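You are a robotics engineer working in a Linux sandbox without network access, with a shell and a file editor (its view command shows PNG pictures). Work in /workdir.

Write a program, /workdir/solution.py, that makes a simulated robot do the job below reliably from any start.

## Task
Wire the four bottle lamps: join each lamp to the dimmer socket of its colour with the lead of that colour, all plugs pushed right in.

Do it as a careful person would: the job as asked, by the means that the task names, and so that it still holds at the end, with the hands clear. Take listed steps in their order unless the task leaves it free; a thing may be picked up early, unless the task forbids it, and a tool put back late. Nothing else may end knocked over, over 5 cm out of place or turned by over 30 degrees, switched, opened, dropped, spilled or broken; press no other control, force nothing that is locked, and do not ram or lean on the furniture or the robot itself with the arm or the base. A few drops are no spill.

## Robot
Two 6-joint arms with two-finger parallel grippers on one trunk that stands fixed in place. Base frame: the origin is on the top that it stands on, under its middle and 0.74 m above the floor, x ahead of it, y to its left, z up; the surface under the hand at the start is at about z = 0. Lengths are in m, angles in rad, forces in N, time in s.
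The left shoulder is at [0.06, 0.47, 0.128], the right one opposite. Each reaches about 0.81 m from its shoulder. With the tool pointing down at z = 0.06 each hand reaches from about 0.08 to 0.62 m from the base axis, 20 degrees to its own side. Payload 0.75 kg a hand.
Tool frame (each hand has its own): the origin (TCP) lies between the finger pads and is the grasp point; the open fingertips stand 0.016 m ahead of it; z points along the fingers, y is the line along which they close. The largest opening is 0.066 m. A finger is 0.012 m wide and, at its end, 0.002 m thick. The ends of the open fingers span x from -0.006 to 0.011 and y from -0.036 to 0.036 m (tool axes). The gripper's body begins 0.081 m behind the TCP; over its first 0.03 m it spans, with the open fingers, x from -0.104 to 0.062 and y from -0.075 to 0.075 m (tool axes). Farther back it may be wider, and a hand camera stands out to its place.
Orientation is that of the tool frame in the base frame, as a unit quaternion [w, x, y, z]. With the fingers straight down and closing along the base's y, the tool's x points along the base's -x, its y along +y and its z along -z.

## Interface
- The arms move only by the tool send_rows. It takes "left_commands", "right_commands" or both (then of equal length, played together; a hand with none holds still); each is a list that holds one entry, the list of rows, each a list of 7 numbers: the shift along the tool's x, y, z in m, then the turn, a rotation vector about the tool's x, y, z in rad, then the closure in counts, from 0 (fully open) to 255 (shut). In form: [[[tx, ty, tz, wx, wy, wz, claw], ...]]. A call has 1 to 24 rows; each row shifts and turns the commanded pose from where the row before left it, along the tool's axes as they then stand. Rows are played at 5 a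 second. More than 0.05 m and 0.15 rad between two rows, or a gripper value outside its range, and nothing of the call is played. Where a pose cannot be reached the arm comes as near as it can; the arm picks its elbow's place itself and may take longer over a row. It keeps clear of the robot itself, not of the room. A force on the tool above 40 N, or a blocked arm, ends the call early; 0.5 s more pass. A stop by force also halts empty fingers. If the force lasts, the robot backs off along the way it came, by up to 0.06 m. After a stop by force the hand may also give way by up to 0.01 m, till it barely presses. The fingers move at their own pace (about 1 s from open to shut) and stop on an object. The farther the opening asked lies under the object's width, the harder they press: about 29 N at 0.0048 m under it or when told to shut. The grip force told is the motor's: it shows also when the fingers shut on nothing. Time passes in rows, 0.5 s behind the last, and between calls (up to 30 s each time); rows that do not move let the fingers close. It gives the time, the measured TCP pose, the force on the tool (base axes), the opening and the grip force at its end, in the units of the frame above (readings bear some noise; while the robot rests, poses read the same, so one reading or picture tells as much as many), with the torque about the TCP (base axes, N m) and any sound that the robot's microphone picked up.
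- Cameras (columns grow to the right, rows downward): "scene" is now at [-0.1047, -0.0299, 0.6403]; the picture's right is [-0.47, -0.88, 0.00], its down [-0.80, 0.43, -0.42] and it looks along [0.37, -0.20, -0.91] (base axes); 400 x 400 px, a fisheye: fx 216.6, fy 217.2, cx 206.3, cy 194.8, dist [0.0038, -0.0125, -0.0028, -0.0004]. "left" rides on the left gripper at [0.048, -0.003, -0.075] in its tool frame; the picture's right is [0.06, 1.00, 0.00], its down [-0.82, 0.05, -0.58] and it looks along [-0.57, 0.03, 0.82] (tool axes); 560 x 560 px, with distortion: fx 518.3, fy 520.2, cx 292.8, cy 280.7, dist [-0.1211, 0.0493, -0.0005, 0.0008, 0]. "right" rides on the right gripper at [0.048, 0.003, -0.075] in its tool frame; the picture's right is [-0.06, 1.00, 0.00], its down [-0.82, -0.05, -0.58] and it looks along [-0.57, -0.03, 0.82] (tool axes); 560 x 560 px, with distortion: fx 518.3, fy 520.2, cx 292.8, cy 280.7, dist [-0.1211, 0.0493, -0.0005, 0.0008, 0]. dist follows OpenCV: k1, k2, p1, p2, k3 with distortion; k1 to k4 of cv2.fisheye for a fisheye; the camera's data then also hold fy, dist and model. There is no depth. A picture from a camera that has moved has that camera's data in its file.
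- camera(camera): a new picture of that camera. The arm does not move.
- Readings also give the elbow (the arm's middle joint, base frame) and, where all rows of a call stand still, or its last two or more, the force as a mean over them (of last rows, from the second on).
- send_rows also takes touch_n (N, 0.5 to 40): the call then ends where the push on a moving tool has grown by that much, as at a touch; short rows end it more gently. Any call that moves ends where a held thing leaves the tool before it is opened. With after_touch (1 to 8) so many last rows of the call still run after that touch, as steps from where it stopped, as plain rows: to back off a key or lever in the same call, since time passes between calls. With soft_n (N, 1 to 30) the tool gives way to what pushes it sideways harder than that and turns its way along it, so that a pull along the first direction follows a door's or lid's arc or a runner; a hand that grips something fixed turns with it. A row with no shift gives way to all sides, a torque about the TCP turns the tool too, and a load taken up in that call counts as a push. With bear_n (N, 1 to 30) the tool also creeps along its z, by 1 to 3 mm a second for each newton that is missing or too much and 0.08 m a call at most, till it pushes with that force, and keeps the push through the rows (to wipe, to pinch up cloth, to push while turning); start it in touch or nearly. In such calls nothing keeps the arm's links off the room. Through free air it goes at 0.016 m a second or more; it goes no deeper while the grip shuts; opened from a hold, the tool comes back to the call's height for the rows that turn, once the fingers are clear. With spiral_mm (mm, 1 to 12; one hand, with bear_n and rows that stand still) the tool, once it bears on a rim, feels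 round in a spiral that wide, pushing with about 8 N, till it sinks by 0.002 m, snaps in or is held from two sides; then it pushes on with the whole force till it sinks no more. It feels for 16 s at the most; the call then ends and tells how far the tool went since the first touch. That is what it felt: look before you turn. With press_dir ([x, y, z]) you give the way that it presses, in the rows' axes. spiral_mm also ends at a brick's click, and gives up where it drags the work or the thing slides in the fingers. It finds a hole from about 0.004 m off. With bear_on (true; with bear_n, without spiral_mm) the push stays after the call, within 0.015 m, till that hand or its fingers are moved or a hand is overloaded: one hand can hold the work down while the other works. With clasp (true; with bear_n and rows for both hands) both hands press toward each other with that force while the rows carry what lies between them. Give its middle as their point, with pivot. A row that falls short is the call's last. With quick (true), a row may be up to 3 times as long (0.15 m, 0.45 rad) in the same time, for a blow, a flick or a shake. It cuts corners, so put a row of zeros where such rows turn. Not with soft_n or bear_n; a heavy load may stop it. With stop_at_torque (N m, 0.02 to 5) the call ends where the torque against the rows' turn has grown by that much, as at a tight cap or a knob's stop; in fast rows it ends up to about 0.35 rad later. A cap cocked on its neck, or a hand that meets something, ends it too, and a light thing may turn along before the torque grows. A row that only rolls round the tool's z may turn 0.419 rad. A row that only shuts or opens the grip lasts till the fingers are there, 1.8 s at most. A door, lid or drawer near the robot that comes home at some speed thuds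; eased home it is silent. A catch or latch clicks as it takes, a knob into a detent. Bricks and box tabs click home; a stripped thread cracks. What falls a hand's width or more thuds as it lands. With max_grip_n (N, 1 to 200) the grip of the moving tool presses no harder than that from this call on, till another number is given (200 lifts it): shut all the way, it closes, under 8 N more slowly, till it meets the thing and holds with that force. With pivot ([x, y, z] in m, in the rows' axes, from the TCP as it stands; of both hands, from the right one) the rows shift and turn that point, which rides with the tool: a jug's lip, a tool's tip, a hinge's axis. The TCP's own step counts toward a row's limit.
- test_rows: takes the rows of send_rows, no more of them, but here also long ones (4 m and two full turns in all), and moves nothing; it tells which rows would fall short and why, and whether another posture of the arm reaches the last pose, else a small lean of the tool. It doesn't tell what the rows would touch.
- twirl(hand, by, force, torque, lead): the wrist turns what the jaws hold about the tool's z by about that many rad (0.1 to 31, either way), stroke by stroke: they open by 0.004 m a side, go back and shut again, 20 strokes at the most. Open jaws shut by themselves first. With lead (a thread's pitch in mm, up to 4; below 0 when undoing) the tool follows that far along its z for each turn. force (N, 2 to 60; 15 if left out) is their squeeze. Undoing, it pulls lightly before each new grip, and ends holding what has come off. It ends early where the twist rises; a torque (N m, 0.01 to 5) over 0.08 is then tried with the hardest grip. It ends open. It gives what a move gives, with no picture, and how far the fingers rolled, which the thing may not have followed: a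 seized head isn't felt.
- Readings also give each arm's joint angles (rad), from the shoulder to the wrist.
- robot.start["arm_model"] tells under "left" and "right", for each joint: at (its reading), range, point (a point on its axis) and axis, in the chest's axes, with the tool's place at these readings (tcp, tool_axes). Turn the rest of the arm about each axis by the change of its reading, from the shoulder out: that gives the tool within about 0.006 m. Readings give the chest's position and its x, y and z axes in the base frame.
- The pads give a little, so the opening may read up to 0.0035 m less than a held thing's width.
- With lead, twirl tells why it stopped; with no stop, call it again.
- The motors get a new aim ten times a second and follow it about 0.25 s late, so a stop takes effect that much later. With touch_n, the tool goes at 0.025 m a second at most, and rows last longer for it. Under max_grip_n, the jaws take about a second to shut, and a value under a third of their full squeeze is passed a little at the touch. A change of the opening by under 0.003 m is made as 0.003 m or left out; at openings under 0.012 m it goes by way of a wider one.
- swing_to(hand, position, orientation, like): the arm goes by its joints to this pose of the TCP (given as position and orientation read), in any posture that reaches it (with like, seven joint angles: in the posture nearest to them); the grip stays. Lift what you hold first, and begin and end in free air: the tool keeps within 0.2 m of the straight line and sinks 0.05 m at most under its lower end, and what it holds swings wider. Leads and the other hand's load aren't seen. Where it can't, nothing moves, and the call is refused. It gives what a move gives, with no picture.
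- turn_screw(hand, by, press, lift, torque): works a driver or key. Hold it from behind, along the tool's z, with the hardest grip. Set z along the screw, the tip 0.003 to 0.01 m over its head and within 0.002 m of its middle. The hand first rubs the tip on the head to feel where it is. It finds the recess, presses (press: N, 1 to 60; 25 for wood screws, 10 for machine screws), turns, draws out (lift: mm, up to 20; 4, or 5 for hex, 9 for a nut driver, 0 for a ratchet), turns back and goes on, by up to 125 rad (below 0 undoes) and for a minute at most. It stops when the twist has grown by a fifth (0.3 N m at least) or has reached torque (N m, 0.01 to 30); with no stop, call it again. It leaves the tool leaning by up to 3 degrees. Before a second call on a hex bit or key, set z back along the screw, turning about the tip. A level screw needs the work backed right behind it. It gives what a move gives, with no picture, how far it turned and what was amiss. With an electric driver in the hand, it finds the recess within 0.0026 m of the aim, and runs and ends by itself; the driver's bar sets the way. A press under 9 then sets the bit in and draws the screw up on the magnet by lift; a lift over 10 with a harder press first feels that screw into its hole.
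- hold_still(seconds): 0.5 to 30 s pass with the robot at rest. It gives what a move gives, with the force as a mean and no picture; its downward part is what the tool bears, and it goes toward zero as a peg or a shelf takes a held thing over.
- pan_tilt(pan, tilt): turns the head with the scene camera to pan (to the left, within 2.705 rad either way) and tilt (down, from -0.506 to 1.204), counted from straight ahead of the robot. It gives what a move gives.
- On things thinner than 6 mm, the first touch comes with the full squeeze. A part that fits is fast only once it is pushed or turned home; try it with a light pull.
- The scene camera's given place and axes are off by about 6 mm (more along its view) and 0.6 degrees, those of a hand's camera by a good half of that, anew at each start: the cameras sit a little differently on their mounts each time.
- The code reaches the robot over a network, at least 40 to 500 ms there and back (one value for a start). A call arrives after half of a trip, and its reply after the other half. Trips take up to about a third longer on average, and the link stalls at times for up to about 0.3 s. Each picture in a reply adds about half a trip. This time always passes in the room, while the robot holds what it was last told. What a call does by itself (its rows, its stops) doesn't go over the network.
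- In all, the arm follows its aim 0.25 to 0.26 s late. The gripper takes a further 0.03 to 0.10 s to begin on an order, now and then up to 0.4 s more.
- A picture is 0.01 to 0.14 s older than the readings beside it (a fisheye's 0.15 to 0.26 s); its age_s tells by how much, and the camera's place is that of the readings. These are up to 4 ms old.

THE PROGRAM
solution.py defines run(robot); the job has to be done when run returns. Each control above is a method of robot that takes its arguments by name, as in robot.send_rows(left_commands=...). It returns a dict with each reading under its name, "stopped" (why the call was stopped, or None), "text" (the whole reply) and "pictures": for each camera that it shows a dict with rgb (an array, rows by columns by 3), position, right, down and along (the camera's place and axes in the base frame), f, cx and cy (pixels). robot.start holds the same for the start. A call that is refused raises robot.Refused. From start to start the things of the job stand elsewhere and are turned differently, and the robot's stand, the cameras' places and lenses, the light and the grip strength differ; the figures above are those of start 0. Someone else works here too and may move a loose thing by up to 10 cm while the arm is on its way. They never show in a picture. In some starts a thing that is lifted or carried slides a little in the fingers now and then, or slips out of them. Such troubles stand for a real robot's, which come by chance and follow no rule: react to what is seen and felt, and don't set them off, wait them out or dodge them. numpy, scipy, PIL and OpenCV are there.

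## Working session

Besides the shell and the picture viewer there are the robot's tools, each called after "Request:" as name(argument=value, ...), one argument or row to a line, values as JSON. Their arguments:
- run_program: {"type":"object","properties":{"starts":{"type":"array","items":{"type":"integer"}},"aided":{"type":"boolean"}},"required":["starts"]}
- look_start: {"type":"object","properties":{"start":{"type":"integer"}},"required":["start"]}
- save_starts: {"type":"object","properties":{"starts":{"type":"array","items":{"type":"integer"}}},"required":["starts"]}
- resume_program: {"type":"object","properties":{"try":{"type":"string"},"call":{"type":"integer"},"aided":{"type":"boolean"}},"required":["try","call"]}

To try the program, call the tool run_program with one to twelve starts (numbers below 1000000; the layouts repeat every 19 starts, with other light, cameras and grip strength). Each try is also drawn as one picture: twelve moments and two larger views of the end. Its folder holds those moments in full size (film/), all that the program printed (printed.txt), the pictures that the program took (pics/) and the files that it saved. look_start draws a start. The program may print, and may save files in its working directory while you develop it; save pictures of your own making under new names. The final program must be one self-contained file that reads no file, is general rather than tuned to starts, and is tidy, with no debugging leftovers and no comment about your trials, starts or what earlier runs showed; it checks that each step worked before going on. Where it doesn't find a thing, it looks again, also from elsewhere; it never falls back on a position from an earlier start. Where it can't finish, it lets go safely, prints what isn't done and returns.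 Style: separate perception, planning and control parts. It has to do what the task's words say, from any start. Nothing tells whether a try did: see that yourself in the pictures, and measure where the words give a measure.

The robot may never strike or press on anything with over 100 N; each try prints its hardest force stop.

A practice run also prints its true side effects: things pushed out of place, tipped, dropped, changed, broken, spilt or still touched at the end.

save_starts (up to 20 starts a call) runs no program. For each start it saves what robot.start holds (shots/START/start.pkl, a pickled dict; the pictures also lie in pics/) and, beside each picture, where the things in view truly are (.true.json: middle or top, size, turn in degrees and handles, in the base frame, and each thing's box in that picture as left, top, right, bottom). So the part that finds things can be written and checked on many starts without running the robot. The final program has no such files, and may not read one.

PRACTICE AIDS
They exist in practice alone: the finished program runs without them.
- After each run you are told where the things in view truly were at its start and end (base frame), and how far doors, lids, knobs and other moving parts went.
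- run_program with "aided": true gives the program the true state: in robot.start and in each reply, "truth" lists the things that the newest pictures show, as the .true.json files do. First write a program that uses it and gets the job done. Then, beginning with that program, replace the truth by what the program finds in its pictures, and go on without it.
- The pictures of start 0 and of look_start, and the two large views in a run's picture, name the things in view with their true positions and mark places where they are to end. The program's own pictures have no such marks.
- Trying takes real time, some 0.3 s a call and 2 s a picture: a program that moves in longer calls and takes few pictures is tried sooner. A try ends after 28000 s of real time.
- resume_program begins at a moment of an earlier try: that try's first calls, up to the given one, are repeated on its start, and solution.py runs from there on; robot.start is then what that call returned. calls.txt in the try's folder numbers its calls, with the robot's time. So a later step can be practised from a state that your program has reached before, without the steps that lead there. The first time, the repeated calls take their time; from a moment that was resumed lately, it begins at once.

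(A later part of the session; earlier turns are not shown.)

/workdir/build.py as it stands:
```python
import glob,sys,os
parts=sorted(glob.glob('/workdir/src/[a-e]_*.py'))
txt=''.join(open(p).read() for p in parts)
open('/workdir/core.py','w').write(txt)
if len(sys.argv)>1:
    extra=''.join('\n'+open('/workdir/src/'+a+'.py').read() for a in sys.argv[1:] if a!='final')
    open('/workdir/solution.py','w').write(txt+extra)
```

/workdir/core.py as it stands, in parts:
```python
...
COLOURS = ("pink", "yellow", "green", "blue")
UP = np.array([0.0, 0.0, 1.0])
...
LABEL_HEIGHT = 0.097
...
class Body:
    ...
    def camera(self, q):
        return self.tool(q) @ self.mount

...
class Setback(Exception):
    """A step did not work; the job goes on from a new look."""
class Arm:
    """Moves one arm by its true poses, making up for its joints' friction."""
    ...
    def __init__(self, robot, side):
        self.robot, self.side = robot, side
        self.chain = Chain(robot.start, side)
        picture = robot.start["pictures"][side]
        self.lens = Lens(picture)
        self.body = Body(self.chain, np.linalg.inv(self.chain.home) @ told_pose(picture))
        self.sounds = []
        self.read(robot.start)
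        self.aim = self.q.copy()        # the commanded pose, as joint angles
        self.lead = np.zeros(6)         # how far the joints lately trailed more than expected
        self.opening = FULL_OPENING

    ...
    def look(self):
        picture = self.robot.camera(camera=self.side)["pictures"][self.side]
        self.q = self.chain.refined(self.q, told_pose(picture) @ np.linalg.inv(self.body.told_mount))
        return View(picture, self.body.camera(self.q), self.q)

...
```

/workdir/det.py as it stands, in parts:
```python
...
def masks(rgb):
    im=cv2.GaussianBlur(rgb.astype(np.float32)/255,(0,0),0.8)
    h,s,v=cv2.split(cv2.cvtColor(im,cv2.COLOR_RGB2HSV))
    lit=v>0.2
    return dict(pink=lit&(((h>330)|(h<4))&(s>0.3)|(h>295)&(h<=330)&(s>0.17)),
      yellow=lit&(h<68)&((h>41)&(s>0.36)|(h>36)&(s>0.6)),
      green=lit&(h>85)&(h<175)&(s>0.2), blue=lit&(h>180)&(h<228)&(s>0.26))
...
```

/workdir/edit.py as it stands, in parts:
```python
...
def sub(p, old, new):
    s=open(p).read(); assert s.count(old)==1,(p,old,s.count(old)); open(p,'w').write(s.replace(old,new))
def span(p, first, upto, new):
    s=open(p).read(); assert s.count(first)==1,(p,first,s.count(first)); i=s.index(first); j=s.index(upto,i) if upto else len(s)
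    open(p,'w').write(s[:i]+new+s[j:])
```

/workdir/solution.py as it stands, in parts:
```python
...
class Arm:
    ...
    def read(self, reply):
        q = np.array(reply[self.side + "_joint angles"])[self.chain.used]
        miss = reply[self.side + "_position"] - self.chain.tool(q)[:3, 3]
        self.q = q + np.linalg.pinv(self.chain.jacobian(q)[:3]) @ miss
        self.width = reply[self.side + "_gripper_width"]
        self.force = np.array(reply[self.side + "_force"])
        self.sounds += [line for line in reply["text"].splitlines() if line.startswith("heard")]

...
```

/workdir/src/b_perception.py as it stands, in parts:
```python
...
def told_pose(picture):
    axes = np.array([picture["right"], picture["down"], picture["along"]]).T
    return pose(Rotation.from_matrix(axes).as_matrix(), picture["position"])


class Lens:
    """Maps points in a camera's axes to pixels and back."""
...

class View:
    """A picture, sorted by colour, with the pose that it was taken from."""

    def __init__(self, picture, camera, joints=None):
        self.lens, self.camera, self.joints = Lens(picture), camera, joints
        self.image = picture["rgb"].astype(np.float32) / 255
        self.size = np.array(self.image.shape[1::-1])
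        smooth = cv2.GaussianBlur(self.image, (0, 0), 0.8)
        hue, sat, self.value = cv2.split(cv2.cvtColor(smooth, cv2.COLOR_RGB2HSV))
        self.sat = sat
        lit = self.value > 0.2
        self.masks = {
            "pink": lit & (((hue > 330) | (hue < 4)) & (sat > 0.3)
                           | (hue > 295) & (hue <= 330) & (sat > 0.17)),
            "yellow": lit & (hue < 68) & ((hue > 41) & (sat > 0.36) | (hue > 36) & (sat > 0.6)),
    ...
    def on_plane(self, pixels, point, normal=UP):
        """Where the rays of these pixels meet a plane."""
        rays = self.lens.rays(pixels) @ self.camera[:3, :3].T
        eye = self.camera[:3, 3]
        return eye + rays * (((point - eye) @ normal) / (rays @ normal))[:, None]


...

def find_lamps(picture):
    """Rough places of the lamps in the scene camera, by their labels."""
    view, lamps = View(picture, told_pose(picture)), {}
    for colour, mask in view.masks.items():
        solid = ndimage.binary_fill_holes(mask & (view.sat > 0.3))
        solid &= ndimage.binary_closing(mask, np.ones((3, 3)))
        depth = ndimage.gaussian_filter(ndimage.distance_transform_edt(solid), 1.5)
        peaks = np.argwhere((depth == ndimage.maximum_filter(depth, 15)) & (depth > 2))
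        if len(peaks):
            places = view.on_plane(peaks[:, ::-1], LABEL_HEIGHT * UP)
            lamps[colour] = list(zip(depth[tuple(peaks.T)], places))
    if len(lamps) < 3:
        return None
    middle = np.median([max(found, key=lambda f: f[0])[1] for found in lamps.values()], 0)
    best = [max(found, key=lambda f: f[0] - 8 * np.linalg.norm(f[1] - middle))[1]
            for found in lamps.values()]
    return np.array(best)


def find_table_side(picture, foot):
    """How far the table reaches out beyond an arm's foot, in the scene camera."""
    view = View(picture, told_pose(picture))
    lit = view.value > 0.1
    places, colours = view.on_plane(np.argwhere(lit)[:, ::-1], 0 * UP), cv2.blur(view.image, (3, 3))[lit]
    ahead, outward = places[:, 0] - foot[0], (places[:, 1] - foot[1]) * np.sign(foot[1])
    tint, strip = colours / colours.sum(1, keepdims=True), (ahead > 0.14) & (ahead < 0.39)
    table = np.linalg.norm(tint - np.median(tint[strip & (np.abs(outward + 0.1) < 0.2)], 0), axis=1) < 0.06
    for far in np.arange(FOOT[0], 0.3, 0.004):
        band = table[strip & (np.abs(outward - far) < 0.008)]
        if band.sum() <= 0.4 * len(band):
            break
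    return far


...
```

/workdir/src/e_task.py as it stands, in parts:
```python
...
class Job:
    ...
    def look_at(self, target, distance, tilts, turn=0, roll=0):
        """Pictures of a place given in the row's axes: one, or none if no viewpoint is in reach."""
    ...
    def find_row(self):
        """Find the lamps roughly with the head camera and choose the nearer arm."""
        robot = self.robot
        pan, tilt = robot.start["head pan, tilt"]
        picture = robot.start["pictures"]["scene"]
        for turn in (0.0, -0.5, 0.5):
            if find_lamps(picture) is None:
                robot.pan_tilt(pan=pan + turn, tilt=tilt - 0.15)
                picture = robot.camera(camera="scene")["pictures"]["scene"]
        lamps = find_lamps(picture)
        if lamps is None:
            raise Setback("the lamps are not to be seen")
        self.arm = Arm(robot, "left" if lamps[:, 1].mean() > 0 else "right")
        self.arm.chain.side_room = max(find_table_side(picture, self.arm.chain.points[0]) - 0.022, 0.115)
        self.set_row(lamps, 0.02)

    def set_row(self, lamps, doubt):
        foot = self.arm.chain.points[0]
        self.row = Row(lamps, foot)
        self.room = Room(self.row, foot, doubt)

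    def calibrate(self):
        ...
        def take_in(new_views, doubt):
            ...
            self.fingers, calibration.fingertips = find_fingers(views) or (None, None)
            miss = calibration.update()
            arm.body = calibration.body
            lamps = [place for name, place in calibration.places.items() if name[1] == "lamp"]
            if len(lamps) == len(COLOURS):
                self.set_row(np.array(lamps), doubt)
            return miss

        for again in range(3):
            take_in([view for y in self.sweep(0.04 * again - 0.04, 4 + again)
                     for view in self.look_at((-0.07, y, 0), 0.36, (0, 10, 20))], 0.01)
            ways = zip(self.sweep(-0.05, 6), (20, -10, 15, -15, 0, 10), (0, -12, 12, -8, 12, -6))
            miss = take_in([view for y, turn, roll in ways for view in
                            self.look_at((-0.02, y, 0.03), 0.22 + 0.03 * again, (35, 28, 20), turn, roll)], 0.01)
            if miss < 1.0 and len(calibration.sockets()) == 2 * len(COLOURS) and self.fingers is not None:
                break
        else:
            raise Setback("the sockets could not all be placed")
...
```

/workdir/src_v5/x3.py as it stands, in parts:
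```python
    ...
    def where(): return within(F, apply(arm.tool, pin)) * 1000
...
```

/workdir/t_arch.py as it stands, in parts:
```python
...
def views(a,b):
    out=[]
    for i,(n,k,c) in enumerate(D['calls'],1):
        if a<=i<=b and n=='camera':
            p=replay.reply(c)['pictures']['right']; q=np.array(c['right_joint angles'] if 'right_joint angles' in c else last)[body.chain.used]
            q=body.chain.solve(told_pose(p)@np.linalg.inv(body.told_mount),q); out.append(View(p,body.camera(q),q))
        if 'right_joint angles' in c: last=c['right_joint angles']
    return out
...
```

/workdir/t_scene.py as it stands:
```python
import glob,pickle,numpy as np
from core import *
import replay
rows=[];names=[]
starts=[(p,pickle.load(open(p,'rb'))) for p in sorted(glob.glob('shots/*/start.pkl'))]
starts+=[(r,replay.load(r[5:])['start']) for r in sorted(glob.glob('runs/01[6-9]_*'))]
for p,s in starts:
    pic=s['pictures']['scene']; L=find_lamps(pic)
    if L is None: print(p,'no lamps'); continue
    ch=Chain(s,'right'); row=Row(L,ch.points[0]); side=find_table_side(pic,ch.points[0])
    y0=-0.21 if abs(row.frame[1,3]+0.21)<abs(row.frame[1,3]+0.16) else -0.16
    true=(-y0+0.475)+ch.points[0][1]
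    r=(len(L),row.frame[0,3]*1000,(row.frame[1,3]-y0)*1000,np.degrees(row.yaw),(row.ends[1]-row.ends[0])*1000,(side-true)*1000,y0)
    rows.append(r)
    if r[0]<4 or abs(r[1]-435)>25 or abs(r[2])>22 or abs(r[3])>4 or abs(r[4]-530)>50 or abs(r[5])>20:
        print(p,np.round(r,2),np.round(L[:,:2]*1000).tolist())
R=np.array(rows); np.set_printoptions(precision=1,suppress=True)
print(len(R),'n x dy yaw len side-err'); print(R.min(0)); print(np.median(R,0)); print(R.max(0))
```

View /tmp/scene.png

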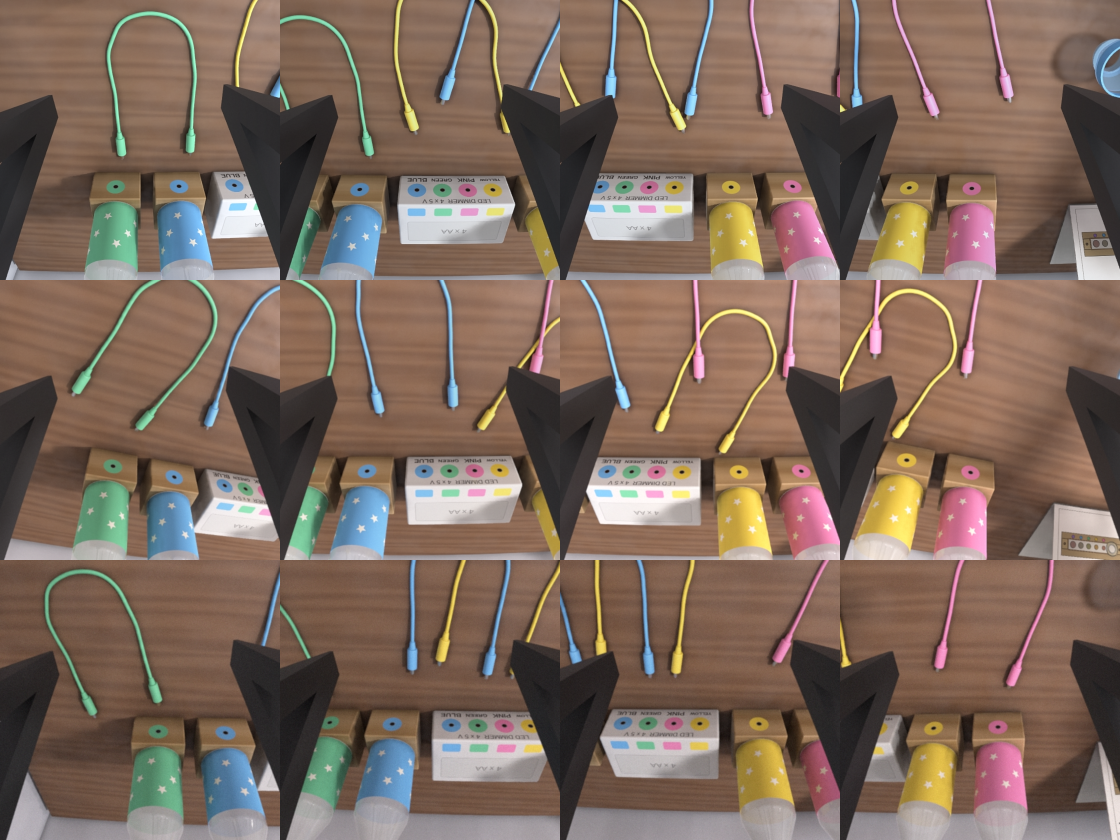

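```bash
cd /workdir && cp -r src src_v6 && cat > e1.py <<'EOF'
from edit import *
sub(B,'''class View:
    """A picture, sorted by colour, with the pose that it was taken from."""

    def __init__(self, picture, camera, joints=None):
        self.lens, self.camera, self.joints = Lens(picture), camera, joints
        self.image = picture["rgb"].astype(np.float32) / 255
''','''def white_balance(image):
    """Gains that take out a camera's colour cast, given that the palest things in the image are white."""
    pixels = cv2.blur(np.float32(image), (5, 5)).reshape(-1, 3)
    pale = np.where(pixels.max(1) < 0.98, pixels.min(1), 0)
    white = np.median(pixels[pale >= np.quantile(pale, 0.97)], 0) + 1e-3
    return white.mean() / white


class View:
    """A picture, sorted by colour, with the pose that it was taken from."""

    def __init__(self, picture, camera, joints=None, gains=1.0):
        self.lens, self.camera, self.joints = Lens(picture), camera, joints
        self.image = np.minimum(np.float32(picture["rgb"]) * gains / 255, 1)
''')
span(B,'def find_lamps(picture):','    lit = view.value > 0.1\n','''def scene_view(picture):
    return View(picture, told_pose(picture), gains=white_balance(picture["rgb"] / 255))


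def find_lamps(view):
    """Rough places of the lamps in the head camera's view: their labels are
    large patches, one of each colour, that stand in a line."""
    patches = []
    for mask in view.masks.values():
        solid = ndimage.binary_fill_holes(mask & (view.sat > 0.3))
        solid &= ndimage.binary_closing(mask, np.ones((3, 3)))
        depth = ndimage.gaussian_filter(ndimage.distance_transform_edt(solid), 1.5)
        peaks = np.argwhere((depth == ndimage.maximum_filter(depth, 15)) & (depth > 2))
        if len(peaks):
            found = np.c_[view.on_plane(peaks[:, ::-1], LABEL_HEIGHT * UP), depth[tuple(peaks.T)]]
            patches.append(found[np.argsort(-found[:, 3])[:4]])
    if len(patches) < 3:
        return []

    def merit(choice):
        length, width = np.linalg.svd(choice[:, :2] - choice[:, :2].mean(0))[1]
        return choice[:, 3].sum() - 8 * length - 100 * width

    return max(np.array(list(product(*patches))), key=merit)[:, :3]


def find_table_side(view, foot):
    """How far the table reaches out beyond an arm's foot, in the head camera's view."""
''')
span(T,'''        picture = robot.start["pictures"]["scene"]
''','''        self.set_row(lamps, 0.02)''','''        views = [scene_view(robot.start["pictures"]["scene"])]
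        for turn in (0.0, -0.5, 0.5):
            if len(find_lamps(views[-1])) < len(COLOURS):
                robot.pan_tilt(pan=pan + turn, tilt=tilt - 0.15)
                robot.hold_still(seconds=0.5)
                views.append(scene_view(robot.camera(camera="scene")["pictures"]["scene"]))
        view = max(views, key=lambda view: len(find_lamps(view)))
        lamps = find_lamps(view)
        if not len(lamps):
            raise Setback("the lamps are not to be seen")
        self.arm = Arm(robot, "left" if lamps[:, 1].mean() > 0 else "right")
        self.arm.chain.side_room = max(find_table_side(view, self.arm.chain.points[0]) - 0.022, 0.115)
''')
sub(T,'''        for again in range(3):
            take_in(''','''        for dimmer in self.look_at((-0.07, 0, 0), 0.36, (0, 10, 20)):
            arm.gains = white_balance(dimmer.image)
        for again in range(3):
            take_in(''')
sub(D,'''        self.lens = Lens(picture)
''','''        self.lens, self.gains = Lens(picture), 1.0
''')
sub(D,'return View(picture, self.body.camera(self.q), self.q)','return View(picture, self.body.camera(self.q), self.q, self.gains)')
EOF
cat edit.py; python3 e1.py && python3 build.py && sed -n 125,170p src/b_perception.py && sed -n 50,75p src/e_task.py && sed -i "s/pic=s\['pictures'\]\['scene'\]; L=find_lamps(pic)/pic=scene_view(s['pictures']['scene']); L=find_lamps(pic)/; s/if L is None/if not len(L)/" t_scene.py && python3 t_scene.py
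```

```text
A='/workdir/src/a_geometry.py';B='/workdir/src/b_perception.py'; C='/workdir/src/c_planning.py'; D='/workdir/src/d_control.py'; T='/workdir/src/e_task.py'; S='/workdir/src/spy.py'
def sub(p, old, new):
    s=open(p).read(); assert s.count(old)==1,(p,old,s.count(old)); open(p,'w').write(s.replace(old,new))
def span(p, first, upto, new):
    s=open(p).read(); assert s.count(first)==1,(p,first,s.count(first)); i=s.index(first); j=s.index(upto,i) if upto else len(s)
    open(p,'w').write(s[:i]+new+s[j:])

def scene_view(picture):
    return View(picture, told_pose(picture), gains=white_balance(picture["rgb"] / 255))


def find_lamps(view):
    """Rough places of the lamps in the head camera's view: their labels are
    large patches, one of each colour, that stand in a line."""
    patches = []
    for mask in view.masks.values():
        solid = ndimage.binary_fill_holes(mask & (view.sat > 0.3))
        solid &= ndimage.binary_closing(mask, np.ones((3, 3)))
        depth = ndimage.gaussian_filter(ndimage.distance_transform_edt(solid), 1.5)
        peaks = np.argwhere((depth == ndimage.maximum_filter(depth, 15)) & (depth > 2))
        if len(peaks):
            found = np.c_[view.on_plane(peaks[:, ::-1], LABEL_HEIGHT * UP), depth[tuple(peaks.T)]]
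            patches.append(found[np.argsort(-found[:, 3])[:4]])
    if len(patches) < 3:
        return []

    def merit(choice):
        length, width = np.linalg.svd(choice[:, :2] - choice[:, :2].mean(0))[1]
        return choice[:, 3].sum() - 8 * length - 100 * width

    return max(np.array(list(product(*patches))), key=merit)[:, :3]


def find_table_side(view, foot):
    """How far the table reaches out beyond an arm's foot, in the head camera's view."""
    lit = view.value > 0.1
    places, colours = view.on_plane(np.argwhere(lit)[:, ::-1], 0 * UP), cv2.blur(view.image, (3, 3))[lit]
    ahead, outward = places[:, 0] - foot[0], (places[:, 1] - foot[1]) * np.sign(foot[1])
    tint, strip = colours / colours.sum(1, keepdims=True), (ahead > 0.14) & (ahead < 0.39)
    table = np.linalg.norm(tint - np.median(tint[strip & (np.abs(outward + 0.1) < 0.2)], 0), axis=1) < 0.06
    for far in np.arange(FOOT[0], 0.3, 0.004):
        band = table[strip & (np.abs(outward - far) < 0.008)]
        if band.sum() <= 0.4 * len(band):
            break
    return far


def find_sockets(view):
    """The pixel of each empty socket's hole, under (colour, 'lamp' or 'dimmer')."""
    found = {}
    for colour, mask in view.masks.items():
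        filled = ndimage.binary_fill_holes(mask)
    # ---- finding the sockets

    def find_row(self):
        """Find the lamps roughly with the head camera and choose the nearer arm."""
        robot = self.robot
        pan, tilt = robot.start["head pan, tilt"]
        views = [scene_view(robot.start["pictures"]["scene"])]
        for turn in (0.0, -0.5, 0.5):
            if len(find_lamps(views[-1])) < len(COLOURS):
                robot.pan_tilt(pan=pan + turn, tilt=tilt - 0.15)
                robot.hold_still(seconds=0.5)
                views.append(scene_view(robot.camera(camera="scene")["pictures"]["scene"]))
        view = max(views, key=lambda view: len(find_lamps(view)))
        lamps = find_lamps(view)
        if not len(lamps):
            raise Setback("the lamps are not to be seen")
        self.arm = Arm(robot, "left" if lamps[:, 1].mean() > 0 else "right")
        self.arm.chain.side_room = max(find_table_side(view, self.arm.chain.points[0]) - 0.022, 0.115)
        self.set_row(lamps, 0.02)

    def set_row(self, lamps, doubt):
        foot = self.arm.chain.points[0]
        self.row = Row(lamps, foot)
        self.room = Room(self.row, foot, doubt)

    def calibrate(self):
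shots/14/start.pkl [ 4.0000e+00  4.6371e+02 -7.6300e+00  1.9200e+00  5.2313e+02  2.2100e+01
 -2.1000e-01] [[457.0, 7.0], [458.0, -81.0], [472.0, -444.0], [467.0, -352.0]]
shots/30017/start.pkl [ 4.0000e+00  4.6011e+02 -1.6200e+00  9.0000e-01  5.1426e+02  5.9000e+00
 -2.1000e-01] [[457.0, 9.0], [457.0, -76.0], [462.0, -433.0], [464.0, -345.0]]
shots/30019/start.pkl [ 4.0000e+00  4.2001e+02  2.1850e+01  9.9000e-01  4.9796e+02 -2.2000e+01
 -2.1000e-01] [[417.0, 24.0], [417.0, -59.0], [424.0, -402.0], [423.0, -316.0]]
shots/30030/start.pkl [ 4.0000e+00  4.1061e+02  2.4890e+01  1.7300e+00  4.8953e+02 -4.2000e+01
 -2.1000e-01] [[407.0, 23.0], [403.0, -59.0], [417.0, -394.0], [415.0, -310.0]]
shots/30034/start.pkl [ 4.0000e+00  4.2397e+02  2.2540e+01  1.1400e+00  4.9876e+02 -3.3900e+01
 -2.1000e-01] [[420.0, 26.0], [422.0, -60.0], [429.0, -401.0], [426.0, -316.0]]
shots/30035/start.pkl [ 4.0000e+00  4.3853e+02  2.2930e+01  7.0000e-02  5.0710e+02 -2.6100e+01
 -2.1000e-01] [[440.0, 31.0], [436.0, -57.0], [439.0, -404.0], [439.0, -318.0]]
runs/016_start23 [ 4.0000e+00  4.4290e+02  2.2640e+01  1.3400e+00  5.1637e+02 -1.8100e+01
 -2.1000e-01] [[438.0, 35.0], [439.0, -53.0], [449.0, -410.0], [445.0, -322.0]]
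runs/017_start29 [ 4.0000e+00  4.3542e+02  1.0720e+01  7.0000e-02  5.0003e+02 -2.1900e+01
 -2.1000e-01] [[435.0, 15.0], [436.0, -71.0], [435.0, -413.0], [436.0, -329.0]]
runs/017_start33 [ 4.0000e+00  4.2526e+02  1.2580e+01  1.2000e+00  4.9886e+02 -2.1900e+01
 -2.1000e-01] [[421.0, 15.0], [422.0, -70.0], [431.0, -412.0], [427.0, -323.0]]
runs/017_start35 [ 4.0000e+00  4.3213e+02  1.9070e+01  6.9000e-01  5.0397e+02 -2.6000e+01
 -2.1000e-01] [[431.0, 26.0], [428.0, -62.0], [435.0, -406.0], [434.0, -322.0]]
runs/018_start2040 [ 4.0000e+00  4.3294e+02  1.6380e+01 -4.2000e-01  5.0279e+02 -2.0000e+01
 -1.6000e-01] [[436.0, 72.0], [432.0, -14.0], [431.0, -359.0], [433.0, -274.0]]
runs/019_start113 [ 4.0000e+00  4.3932e+02  2.3020e+01  7.7000e-01  5.0418e+02 -2.6200e+01
 -2.1000e-01] [[436.0, 30.0], [438.0, -59.0], [442.0, -402.0], [441.0, -317.0]]
97 n x dy yaw len side-err
[  4.  410.6  -8.   -0.4 489.5 -42.   -0.2]
[  4.  435.9   6.6   1.1 508.3  -5.9  -0.2]
[  4.  463.7  24.9   2.5 523.1  22.1  -0.2]
```

```bash
cd /workdir && python3 build.py dev spy && python3 -c "import ast;ast.parse(open('solution.py').read())"
```

```text
(no output)
```

Request:
run_program(
  starts=[30031,30006,30022,30032,20001,20006,30000,30009,30019,30028,30036,30026],
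)

```text
start 30031: the program ran to its end; ended at 655 s after 541 calls; force stops 1, the hardest at 40 N; side effects: none; picture: runs/024_start30031/film.png
truly, at the start (base frame, m): pink lead middle [0.153, -0.09, 0.003]; pink plug middle [0.257, -0.137, 0.006], turned -89.0 degrees; yellow lead middle [0.21, -0.249, 0.003]; yellow plug middle [0.3, -0.194, 0.006], turned -92.0 degrees; yellow plug middle [0.324, -0.291, 0.006], turned -86.0 degrees; blue lead middle [0.199, -0.264, 0.004]; blue plug middle [0.312, -0.238, 0.006], turned -96.0 degrees; blue plug middle [0.288, -0.33, 0.006], turned -104.0 degrees; green lead middle [0.294, -0.521, 0.003]; green plug middle [0.373, -0.439, 0.006], turned -69.0 degrees; sorter base middle [0.315, 0.39, 0.051], turned -90.0 degrees; coin sorter leaflet middle [0.584, 0.39, 0.133], turned -90.0 degrees; green coin tube middle [0.208, 0.498, 0.035], turned 90.0 degrees; purple coin tube middle [0.208, 0.444, 0.035], turned 90.0 degrees; pink coin tube middle [0.208, 0.39, 0.035], turned 90.0 degrees; tube holder middle [0.208, 0.39, 0.007], turned -90.0 degrees
truly, at the end (base frame, m): pink lead middle [0.315, -0.088, 0.02]; pink plug middle [0.407, -0.192, 0.032], turned -91.0 degrees; yellow lead middle [0.305, -0.113, 0.016]; yellow plug middle [0.407, -0.075, 0.032], turned -91.0 degrees; yellow plug middle [0.407, -0.156, 0.032], turned -90.0 degrees; blue lead middle [0.305, -0.303, 0.015]; blue plug middle [0.407, -0.264, 0.032], turned -91.0 degrees; blue plug middle [0.407, -0.345, 0.032], turned -90.0 degrees; green lead middle [0.314, -0.33, 0.02]; green plug middle [0.407, -0.228, 0.032], turned -90.0 degrees; sorter base middle [0.315, 0.39, 0.051], turned -90.0 degrees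; coin sorter leaflet middle [0.584, 0.39, 0.133], turned -90.0 degrees; green coin tube middle [0.208, 0.498, 0.035], turned 90.0 degrees; purple coin tube middle [0.208, 0.444, 0.035], turned 90.0 degrees; pink coin tube middle [0.208, 0.39, 0.035], turned 90.0 degrees; tube holder middle [0.208, 0.39, 0.007], turned -90.0 degrees
setback: stopped in row 1 (right hand): the force on the tool passed its limit at 40 N (the readings are from after the stop); the commanded pose is now the measured one
All four lamps are wired to the dimmer.

start 30006: the program ran to its end; ended at 542 s after 460 calls; force stops 0; side effects: none; picture: runs/024_start30006/film.png
truly, at the start (base frame, m): pink lead middle [0.207, -0.083, 0.004]; yellow lead middle [0.234, -0.128, 0.003]; yellow plug middle [0.327, -0.194, 0.006], turned -101.0 degrees; blue lead middle [0.271, -0.283, 0.003]; blue plug middle [0.373, -0.231, 0.006], turned -88.0 degrees; blue plug middle [0.376, -0.327, 0.006], turned -88.0 degrees; green lead middle [0.263, -0.414, 0.003]; green plug middle [0.377, -0.414, 0.006], turned -115.0 degrees; green plug middle [0.336, -0.5, 0.006], turned -115.0 degrees; coin sorter leaflet middle [0.584, 0.39, 0.133], turned -90.0 degrees; sorter base middle [0.315, 0.39, 0.051], turned -90.0 degrees; green coin tube middle [0.208, 0.498, 0.035], turned 90.0 degrees; purple coin tube middle [0.208, 0.444, 0.035], turned 90.0 degrees; pink coin tube middle [0.208, 0.39, 0.035], turned 90.0 degrees; blue coin tube middle [0.208, 0.336, 0.035], turned 90.0 degrees; tube holder middle [0.208, 0.39, 0.007], turned -90.0 degrees
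truly, at the end (base frame, m): pink lead middle [0.315, -0.088, 0.02]; pink plug middle [0.407, -0.192, 0.032], turned -90.0 degrees; yellow lead middle [0.305, -0.119, 0.015]; yellow plug middle [0.407, -0.075, 0.032], turned -90.0 degrees; yellow plug middle [0.407, -0.156, 0.032], turned -90.0 degrees; blue lead middle [0.305, -0.305, 0.016]; blue plug middle [0.407, -0.264, 0.032], turned -91.0 degrees; blue plug middle [0.407, -0.345, 0.032], turned -91.0 degrees; green lead middle [0.314, -0.33, 0.022]; green plug middle [0.406, -0.228, 0.033], turned -90.0 degrees; coin sorter leaflet middle [0.584, 0.39, 0.133], turned -90.0 degrees; sorter base middle [0.315, 0.39, 0.051], turned -90.0 degrees; green coin tube middle [0.208, 0.498, 0.035], turned 90.0 degrees; purple coin tube middle [0.208, 0.444, 0.035], turned 90.0 degrees; pink coin tube middle [0.208, 0.39, 0.035], turned 90.0 degrees; blue coin tube middle [0.208, 0.336, 0.035], turned 90.0 degrees
All four lamps are wired to the dimmer.

start 30022: the program ran to its end; ended at 625 s after 573 calls; force stops 0; side effects: none; picture: runs/024_start30022/film.png
truly, at the start (base frame, m): pink lead middle [0.239, 0.023, 0.003]; pink plug middle [0.352, 0.037, 0.006], turned -108.0 degrees; yellow lead middle [0.228, -0.211, 0.004]; yellow plug middle [0.321, -0.277, 0.006], turned -101.0 degrees; blue lead middle [0.233, -0.261, 0.003]; blue plug middle [0.333, -0.315, 0.006], turned -94.0 degrees; green lead middle [0.286, -0.512, 0.003]; green plug middle [0.374, -0.44, 0.006], turned -75.0 degrees; green plug middle [0.398, -0.533, 0.006], turned -75.0 degrees; sorter base middle [0.315, 0.39, 0.051], turned -90.0 degrees; coin sorter leaflet middle [0.584, 0.39, 0.133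], turned -90.0 degrees; green coin tube middle [0.208, 0.498, 0.035], turned 90.0 degrees; purple coin tube middle [0.208, 0.444, 0.035], turned 90.0 degrees; pink coin tube middle [0.208, 0.39, 0.035], turned 90.0 degrees; tube holder middle [0.208, 0.39, 0.007], turned -90.0 degrees; blue coin tube middle [0.208, 0.336, 0.035], turned 90.0 degrees
truly, at the end (base frame, m): pink lead middle [0.315, -0.084, 0.019]; pink plug middle [0.407, -0.192, 0.033], turned -91.0 degrees; yellow lead middle [0.305, -0.116, 0.015]; yellow plug middle [0.407, -0.075, 0.032], turned -90.0 degrees; yellow plug middle [0.407, -0.156, 0.032], turned -90.0 degrees; blue lead middle [0.305, -0.309, 0.016]; blue plug middle [0.406, -0.264, 0.033], turned -90.0 degrees; blue plug middle [0.407, -0.345, 0.032], turned -90.0 degrees; green lead middle [0.315, -0.329, 0.019]; green plug middle [0.407, -0.228, 0.032], turned -90.0 degrees; sorter base middle [0.315, 0.39, 0.051], turned -90.0 degrees; coin sorter leaflet middle [0.584, 0.39, 0.133], turned -90.0 degrees; green coin tube middle [0.208, 0.498, 0.035], turned 90.0 degrees; purple coin tube middle [0.208, 0.444, 0.035], turned 90.0 degrees; pink coin tube middle [0.208, 0.39, 0.035], turned 90.0 degrees; tube holder middle [0.208, 0.39, 0.007], turned -90.0 degrees
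All four lamps are wired to the dimmer.

start 30032: the program ran to its end; ended at 562 s after 507 calls; force stops 0; side effects: none; picture: runs/024_start30032/film.png
truly, at the start (base frame, m): pink lead middle [0.274, 0.065, 0.003]; yellow lead middle [0.254, -0.124, 0.003]; yellow plug middle [0.345, -0.193, 0.006], turned -102.0 degrees; blue lead middle [0.28, -0.29, 0.003]; blue plug middle [0.381, -0.239, 0.006], turned -88.0 degrees; blue plug middle [0.384, -0.335, 0.006], turned -88.0 degrees; green lead middle [0.337, -0.431, 0.003]; green plug middle [0.444, -0.393, 0.006], turned -95.0 degrees; green plug middle [0.435, -0.488, 0.006], turned -95.0 degrees; coin sorter leaflet middle [0.584, 0.39, 0.133], turned -90.0 degrees; sorter base middle [0.315, 0.39, 0.051], turned -90.0 degrees; green coin tube middle [0.208, 0.498, 0.035], turned 90.0 degrees; purple coin tube middle [0.208, 0.444, 0.035], turned 90.0 degrees; pink coin tube middle [0.208, 0.39, 0.035], turned 90.0 degrees; blue coin tube middle [0.208, 0.336, 0.035], turned 90.0 degrees; tube holder middle [0.208, 0.39, 0.007], turned -90.0 degrees
truly, at the end (base frame, m): pink lead middle [0.315, -0.087, 0.02]; pink plug middle [0.407, -0.192, 0.032], turned -91.0 degrees; yellow lead middle [0.305, -0.12, 0.016]; yellow plug middle [0.407, -0.075, 0.032], turned -90.0 degrees; yellow plug middle [0.407, -0.156, 0.032], turned -89.0 degrees; blue lead middle [0.304, -0.303, 0.015]; blue plug middle [0.406, -0.264, 0.032], turned -91.0 degrees; blue plug middle [0.407, -0.345, 0.031], turned -90.0 degrees; green lead middle [0.315, -0.33, 0.021]; green plug middle [0.407, -0.228, 0.032], turned -90.0 degrees; coin sorter leaflet middle [0.584, 0.39, 0.133],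 turned -90.0 degrees; sorter base middle [0.315, 0.39, 0.051], turned -90.0 degrees; green coin tube middle [0.208, 0.498, 0.035], turned 90.0 degrees; purple coin tube middle [0.208, 0.444, 0.035], turned 90.0 degrees; pink coin tube middle [0.208, 0.39, 0.035], turned 90.0 degrees; blue coin tube middle [0.208, 0.336, 0.035], turned 90.0 degrees
All four lamps are wired to the dimmer.

start 20001: the program ran to its end; ended at 470 s after 438 calls; force stops 0; side effects: none; picture: runs/024_start20001/film.png
truly, at the start (base frame, m): pink lead middle [0.245, 0.032, 0.003]; yellow lead middle [0.244, -0.109, 0.004]; blue lead middle [0.245, -0.106, 0.005]; blue plug middle [0.327, -0.185, 0.006], turned -114.0 degrees; green lead middle [0.216, -0.282, 0.003]; green plug middle [0.326, -0.251, 0.006], turned -99.0 degrees; green plug middle [0.31, -0.346, 0.006], turned -99.0 degrees; sorter base middle [0.315, 0.44, 0.051], turned -90.0 degrees; coin sorter leaflet middle [0.584, 0.44, 0.133], turned -90.0 degrees; pink coin tube middle [0.208, 0.44, 0.035], turned 90.0 degrees; purple coin tube middle [0.208, 0.494, 0.035], turned 90.0 degrees; green coin tube middle [0.208, 0.548, 0.035], turned 90.0 degrees; blue coin tube middle [0.208, 0.386, 0.035], turned 90.0 degrees; tube holder middle [0.208, 0.44, 0.007], turned -90.0 degrees; yellow coin tube middle [0.208, 0.332, 0.035], turned 90.0 degrees; bottle-top hopper middle [0.235, 0.225, 0.028], turned 90.0 degrees
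truly, at the end (base frame, m): pink lead middle [0.315, -0.039, 0.018]; pink plug middle [0.407, -0.142, 0.033], turned -91.0 degrees; yellow lead middle [0.314, -0.092, 0.016]; yellow plug middle [0.407, -0.025, 0.032], turned -90.0 degrees; yellow plug middle [0.406, -0.106, 0.033], turned -90.0 degrees; blue lead middle [0.32, -0.216, 0.017]; blue plug middle [0.407, -0.214, 0.032], turned -91.0 degrees; green lead middle [0.316, -0.277, 0.018]; green plug middle [0.406, -0.178, 0.033], turned -90.0 degrees; sorter base middle [0.315, 0.44, 0.051], turned -90.0 degrees; coin sorter leaflet middle [0.584, 0.44, 0.133], turned -90.0 degrees; pink coin tube middle [0.208, 0.44, 0.035], turned 90.0 degrees; purple coin tube middle [0.208, 0.494, 0.035], turned 90.0 degrees; green coin tube middle [0.208, 0.548, 0.035], turned 90.0 degrees; blue coin tube middle [0.208, 0.386, 0.035], turned 90.0 degrees; tube holder middle [0.208, 0.44, 0.007], turned -90.0 degrees
All four lamps are wired to the dimmer.

start 20006: the program ran to its end; ended at 567 s after 511 calls; force stops 0; side effects: none; picture: runs/024_start20006/film.png
truly, at the start (base frame, m): pink lead middle [0.297, 0.12, 0.003]; yellow lead middle [0.269, -0.099, 0.003]; blue lead middle [0.221, -0.325, 0.003]; blue plug middle [0.295, -0.238, 0.006], turned -65.0 degrees; blue plug middle [0.335, -0.326, 0.006], turned -65.0 degrees; green lead middle [0.266, -0.457, 0.003]; green plug middle [0.376, -0.429, 0.006], turned -101.0 degrees; green plug middle [0.358, -0.523, 0.006], turned -101.0 degrees; coin sorter leaflet middle [0.584, 0.39, 0.133], turned -90.0 degrees; sorter base middle [0.315, 0.39, 0.051], turned -90.0 degrees; green coin tube middle [0.208, 0.498, 0.035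], turned 90.0 degrees; purple coin tube middle [0.208, 0.444, 0.035], turned 90.0 degrees; pink coin tube middle [0.208, 0.39, 0.035], turned 90.0 degrees; blue coin tube middle [0.208, 0.336, 0.035], turned 90.0 degrees; tube holder middle [0.208, 0.39, 0.007], turned -90.0 degrees; yellow coin tube middle [0.208, 0.282, 0.035], turned 90.0 degrees
truly, at the end (base frame, m): pink lead middle [0.314, -0.087, 0.02]; pink plug middle [0.406, -0.192, 0.032], turned -91.0 degrees; yellow lead middle [0.305, -0.116, 0.016]; yellow plug middle [0.407, -0.075, 0.032], turned -90.0 degrees; yellow plug middle [0.406, -0.156, 0.033], turned -90.0 degrees; blue lead middle [0.305, -0.301, 0.018]; blue plug middle [0.407, -0.264, 0.032], turned -90.0 degrees; blue plug middle [0.406, -0.345, 0.033], turned -91.0 degrees; green lead middle [0.315, -0.33, 0.02]; green plug middle [0.407, -0.228, 0.032], turned -90.0 degrees; coin sorter leaflet middle [0.584, 0.39, 0.133], turned -90.0 degrees; sorter base middle [0.315, 0.39, 0.051], turned -90.0 degrees; green coin tube middle [0.208, 0.498, 0.035], turned 90.0 degrees; purple coin tube middle [0.208, 0.444, 0.035], turned 90.0 degrees; pink coin tube middle [0.208, 0.39, 0.035], turned 90.0 degrees; blue coin tube middle [0.208, 0.336, 0.035], turned 90.0 degrees
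All four lamps are wired to the dimmer.

start 30000: the program ran to its end; ended at 556 s after 497 calls; force stops 0; side effects: none; picture: runs/024_start30000/film.png
truly, at the start (base frame, m): pink lead middle [0.297, 0.12, 0.003]; yellow lead middle [0.269, -0.099, 0.003]; blue lead middle [0.221, -0.325, 0.003]; blue plug middle [0.295, -0.238, 0.006], turned -65.0 degrees; blue plug middle [0.335, -0.326, 0.006], turned -65.0 degrees; green lead middle [0.266, -0.457, 0.003]; green plug middle [0.376, -0.429, 0.006], turned -101.0 degrees; green plug middle [0.358, -0.523, 0.006], turned -101.0 degrees; sorter base middle [0.315, 0.39, 0.051], turned -90.0 degrees; coin sorter leaflet middle [0.584, 0.39, 0.133], turned -90.0 degrees; green coin tube middle [0.208, 0.498, 0.035], turned 90.0 degrees; purple coin tube middle [0.208, 0.444, 0.035], turned 90.0 degrees; pink coin tube middle [0.208, 0.39, 0.035], turned 90.0 degrees; tube holder middle [0.208, 0.39, 0.007], turned -90.0 degrees; blue coin tube middle [0.208, 0.336, 0.035], turned 90.0 degrees; yellow coin tube middle [0.208, 0.282, 0.035], turned 90.0 degrees
truly, at the end (base frame, m): pink lead middle [0.315, -0.088, 0.02]; pink plug middle [0.407, 0.015, 0.032], turned -91.0 degrees; pink plug middle [0.406, -0.192, 0.032], turned -91.0 degrees; yellow lead middle [0.305, -0.116, 0.016]; yellow plug middle [0.407, -0.075, 0.032], turned -90.0 degrees; yellow plug middle [0.407, -0.156, 0.032], turned -90.0 degrees; blue lead middle [0.304, -0.3, 0.017]; blue plug middle [0.406, -0.264, 0.032], turned -90.0 degrees; blue plug middle [0.407, -0.344, 0.033], turned -91.0 degrees; green lead middle [0.314, -0.33, 0.02]; green plug middle [0.406, -0.228, 0.032], turned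 -91.0 degrees; green plug middle [0.406, -0.434, 0.033], turned -91.0 degrees; sorter base middle [0.315, 0.39, 0.051], turned -90.0 degrees; coin sorter leaflet middle [0.584, 0.39, 0.133], turned -90.0 degrees; green coin tube middle [0.208, 0.498, 0.035], turned 90.0 degrees; purple coin tube middle [0.208, 0.444, 0.035], turned 90.0 degrees
All four lamps are wired to the dimmer.

start 30009: the program ran to its end; ended at 695 s after 466 calls; force stops 0; side effects: none; picture: runs/024_start30009/film.png
truly, at the start (base frame, m): pink lead middle [0.287, 0.111, 0.003]; yellow lead middle [0.254, -0.207, 0.003]; blue lead middle [0.239, -0.249, 0.004]; blue plug middle [0.341, -0.301, 0.006], turned -92.0 degrees; green lead middle [0.273, -0.415, 0.003]; green plug middle [0.359, -0.341, 0.006], turned -74.0 degrees; green plug middle [0.385, -0.433, 0.006], turned -74.0 degrees; sorter base middle [0.315, 0.39, 0.051], turned -90.0 degrees; coin sorter leaflet middle [0.584, 0.39, 0.133], turned -90.0 degrees; green coin tube middle [0.208, 0.498, 0.035], turned 90.0 degrees; purple coin tube middle [0.208, 0.444, 0.035], turned 90.0 degrees; pink coin tube middle [0.208, 0.39, 0.035], turned 90.0 degrees; tube holder middle [0.208, 0.39, 0.007], turned -90.0 degrees; blue coin tube middle [0.208, 0.336, 0.035], turned 90.0 degrees; yellow coin tube middle [0.208, 0.282, 0.035], turned 90.0 degrees; bottle-top hopper middle [0.235, 0.175, 0.028], turned 90.0 degrees
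truly, at the end (base frame, m): pink lead middle [0.315, -0.089, 0.019]; pink plug middle [0.407, -0.192, 0.032], turned -90.0 degrees; yellow lead middle [0.311, -0.143, 0.016]; yellow plug middle [0.406, -0.075, 0.032], turned -89.0 degrees; yellow plug middle [0.406, -0.156, 0.031], turned -90.0 degrees; blue lead middle [0.32, -0.264, 0.018]; blue plug middle [0.406, -0.264, 0.032], turned -91.0 degrees; blue plug middle [0.407, -0.345, 0.032], turned -90.0 degrees; green lead middle [0.315, -0.332, 0.02]; green plug middle [0.407, -0.228, 0.032], turned -90.0 degrees; sorter base middle [0.315, 0.39, 0.051], turned -90.0 degrees; coin sorter leaflet middle [0.584, 0.39, 0.133], turned -90.0 degrees; green coin tube middle [0.208, 0.498, 0.035], turned 90.0 degrees; purple coin tube middle [0.208, 0.444, 0.035], turned 90.0 degrees; pink coin tube middle [0.208, 0.39, 0.035], turned 90.0 degrees; tube holder middle [0.208, 0.39, 0.007], turned -90.0 degrees
All four lamps are wired to the dimmer.

start 30019: the program ran to its end; ended at 789 s after 507 calls; force stops 0; side effects: none; picture: runs/024_start30019/film.png
truly, at the start (base frame, m): pink lead middle [0.297, 0.12, 0.003]; yellow lead middle [0.269, -0.099, 0.003]; blue lead middle [0.221, -0.325, 0.003]; blue plug middle [0.335, -0.326, 0.006], turned -65.0 degrees; green lead middle [0.265, -0.457, 0.003]; green plug middle [0.376, -0.429, 0.006], turned -101.0 degrees; green plug middle [0.358, -0.523, 0.006], turned -101.0 degrees; sorter base middle [0.315, 0.39, 0.051], turned -90.0 degrees; coin sorter leaflet middle [0.584, 0.39, 0.133], turned -90.0 degrees; green coin tube middle [0.208, 0.498, 0.035], turned 90.0 degrees; purple coin tube middle [0.208, 0.444,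 0.035], turned 90.0 degrees; pink coin tube middle [0.208, 0.39, 0.035], turned 90.0 degrees; tube holder middle [0.208, 0.39, 0.007], turned -90.0 degrees; blue coin tube middle [0.208, 0.336, 0.035], turned 90.0 degrees; yellow coin tube middle [0.208, 0.282, 0.035], turned 90.0 degrees; bottle-top hopper middle [0.216, 0.187, 0.028], turned 83.0 degrees
truly, at the end (base frame, m): pink lead middle [0.314, -0.089, 0.02]; pink plug middle [0.406, -0.192, 0.032], turned -91.0 degrees; yellow lead middle [0.305, -0.116, 0.016]; yellow plug middle [0.407, -0.075, 0.032], turned -90.0 degrees; yellow plug middle [0.407, -0.156, 0.032], turned -90.0 degrees; blue lead middle [0.304, -0.299, 0.017]; blue plug middle [0.406, -0.264, 0.032], turned -91.0 degrees; blue plug middle [0.406, -0.345, 0.032], turned -91.0 degrees; green lead middle [0.315, -0.331, 0.019]; green plug middle [0.406, -0.228, 0.032], turned -90.0 degrees; sorter base middle [0.315, 0.39, 0.051], turned -90.0 degrees; coin sorter leaflet middle [0.584, 0.39, 0.133], turned -90.0 degrees; green coin tube middle [0.208, 0.498, 0.035], turned 90.0 degrees; purple coin tube middle [0.208, 0.444, 0.035], turned 90.0 degrees; pink coin tube middle [0.208, 0.39, 0.035], turned 90.0 degrees; tube holder middle [0.208, 0.39, 0.007], turned -90.0 degrees
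All four lamps are wired to the dimmer.

start 30028: the program ran to its end; ended at 590 s after 500 calls; force stops 0; side effects: none; picture: runs/024_start30028/film.png
truly, at the start (base frame, m): pink lead middle [0.287, 0.111, 0.003]; yellow lead middle [0.254, -0.207, 0.003]; yellow plug middle [0.361, -0.169, 0.006], turned -95.0 degrees; yellow plug middle [0.352, -0.265, 0.006], turned -95.0 degrees; blue lead middle [0.239, -0.249, 0.004]; blue plug middle [0.344, -0.205, 0.006], turned -92.0 degrees; blue plug middle [0.34, -0.301, 0.006], turned -92.0 degrees; green lead middle [0.273, -0.415, 0.003]; green plug middle [0.359, -0.341, 0.006], turned -74.0 degrees; green plug middle [0.385, -0.434, 0.006], turned -74.0 degrees; sorter base middle [0.315, 0.39, 0.051], turned -90.0 degrees; coin sorter leaflet middle [0.584, 0.39, 0.133], turned -90.0 degrees; green coin tube middle [0.208, 0.498, 0.035], turned 90.0 degrees; purple coin tube middle [0.208, 0.444, 0.035], turned 90.0 degrees; pink coin tube middle [0.208, 0.39, 0.035], turned 90.0 degrees; tube holder middle [0.208, 0.39, 0.007], turned -90.0 degrees
truly, at the end (base frame, m): pink lead middle [0.315, -0.089, 0.019]; pink plug middle [0.407, -0.192, 0.032], turned -91.0 degrees; yellow lead middle [0.311, -0.143, 0.016]; yellow plug middle [0.406, -0.075, 0.032], turned -90.0 degrees; yellow plug middle [0.406, -0.156, 0.031], turned -89.0 degrees; blue lead middle [0.32, -0.264, 0.018]; blue plug middle [0.407, -0.264, 0.032], turned -91.0 degrees; blue plug middle [0.406, -0.345, 0.032], turned -90.0 degrees; green lead middle [0.314, -0.332, 0.02]; green plug middle [0.407, -0.228, 0.032], turned -90.0 degrees; sorter base middle [0.315, 0.39, 0.051], turned -90.0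 degrees; coin sorter leaflet middle [0.584, 0.39, 0.133], turned -90.0 degrees; green coin tube middle [0.208, 0.498, 0.035], turned 90.0 degrees; purple coin tube middle [0.208, 0.444, 0.035], turned 90.0 degrees; pink coin tube middle [0.208, 0.39, 0.035], turned 90.0 degrees; tube holder middle [0.208, 0.39, 0.007], turned -90.0 degrees
All four lamps are wired to the dimmer.

start 30036: the program ran to its end; ended at 746 s after 587 calls; force stops 0; side effects: none; picture: runs/024_start30036/film.png
truly, at the start (base frame, m): pink lead middle [0.287, -0.025, 0.003]; yellow lead middle [0.199, -0.185, 0.003]; blue lead middle [0.275, -0.369, 0.003]; blue plug middle [0.379, -0.323, 0.006], turned -91.0 degrees; blue plug middle [0.378, -0.419, 0.006], turned -91.0 degrees; green lead middle [0.249, -0.317, 0.004]; green plug middle [0.346, -0.374, 0.006], turned -98.0 degrees; coin sorter leaflet middle [0.584, 0.39, 0.133], turned -90.0 degrees; sorter base middle [0.315, 0.39, 0.051], turned -90.0 degrees; green coin tube middle [0.208, 0.498, 0.035], turned 90.0 degrees; purple coin tube middle [0.208, 0.444, 0.035], turned 90.0 degrees; pink coin tube middle [0.208, 0.39, 0.035], turned 90.0 degrees; tube holder middle [0.208, 0.39, 0.007], turned -90.0 degrees; blue coin tube middle [0.208, 0.336, 0.035], turned 90.0 degrees; yellow coin tube middle [0.208, 0.282, 0.035], turned 90.0 degrees; bottle-top hopper middle [0.235, 0.175, 0.028], turned 90.0 degrees
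truly, at the end (base frame, m): pink lead middle [0.315, -0.088, 0.021]; pink plug middle [0.407, -0.192, 0.033], turned -90.0 degrees; yellow lead middle [0.305, -0.114, 0.016]; yellow plug middle [0.407, -0.075, 0.032], turned -90.0 degrees; yellow plug middle [0.407, -0.156, 0.032], turned -90.0 degrees; blue lead middle [0.305, -0.305, 0.016]; blue plug middle [0.407, -0.264, 0.032], turned -90.0 degrees; blue plug middle [0.407, -0.345, 0.032], turned -90.0 degrees; green lead middle [0.315, -0.332, 0.019]; green plug middle [0.407, -0.228, 0.032], turned -90.0 degrees; coin sorter leaflet middle [0.584, 0.39, 0.133], turned -90.0 degrees; sorter base middle [0.315, 0.39, 0.051], turned -90.0 degrees; green coin tube middle [0.208, 0.498, 0.035], turned 90.0 degrees; purple coin tube middle [0.208, 0.444, 0.035], turned 90.0 degrees; pink coin tube middle [0.208, 0.39, 0.035], turned 90.0 degrees; tube holder middle [0.208, 0.39, 0.007], turned -90.0 degrees
setback: the blue plug sits too badly in the fingers for its lamp
All four lamps are wired to the dimmer.

start 30026: the program ran to its end; ended at 490 s after 445 calls; force stops 0; side effects: none; picture: runs/024_start30026/film.png
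truly, at the start (base frame, m): pink lead middle [0.234, -0.107, 0.004]; yellow lead middle [0.242, -0.087, 0.003]; blue lead middle [0.237, -0.262, 0.003]; blue plug middle [0.325, -0.333, 0.006], turned -104.0 degrees; green lead middle [0.207, -0.324, 0.004]; green plug middle [0.317, -0.292, 0.006], turned -99.0 degrees; green plug middle [0.301, -0.388, 0.006], turned -100.0 degrees; coin sorter leaflet middle [0.584, 0.39, 0.133], turned -90.0 degrees; sorter base middle [0.315, 0.39, 0.051], turned -90.0 degrees; green coin tube middle [0.208, 0.498, 0.035], turned 90.0 degrees; purple coin tube middle [0.208, 0.444, 0.035], turned 90.0 degrees; pink coin tube middle [0.208, 0.39, 0.035], turned 90.0 degrees; tube holder middle [0.208, 0.39, 0.007], turned -90.0 degrees; blue coin tube middle [0.208, 0.336, 0.035], turned 90.0 degrees; yellow coin tube middle [0.208, 0.282, 0.035], turned 90.0 degrees; bottle-top hopper middle [0.235, 0.175, 0.028], turned 90.0 degrees
truly, at the end (base frame, m): pink lead middle [0.314, -0.085, 0.018]; pink plug middle [0.406, -0.191, 0.032], turned -93.0 degrees; yellow lead middle [0.305, -0.116, 0.014]; yellow plug middle [0.406, -0.075, 0.032], turned -90.0 degrees; yellow plug middle [0.407, -0.156, 0.032], turned -90.0 degrees; blue lead middle [0.305, -0.302, 0.016]; blue plug middle [0.407, -0.264, 0.032], turned -90.0 degrees; blue plug middle [0.407, -0.345, 0.032], turned -89.0 degrees; green lead middle [0.315, -0.331, 0.021]; green plug middle [0.407, -0.228, 0.033], turned -90.0 degrees; coin sorter leaflet middle [0.584, 0.39, 0.133], turned -90.0 degrees; sorter base middle [0.315, 0.39, 0.051], turned -90.0 degrees; green coin tube middle [0.208, 0.498, 0.035], turned 90.0 degrees; purple coin tube middle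 [0.208, 0.444, 0.035], turned 90.0 degrees; pink coin tube middle [0.208, 0.39, 0.035], turned 90.0 degrees; tube holder middle [0.208, 0.39, 0.007], turned -90.0 degrees
All four lamps are wired to the dimmer.
```

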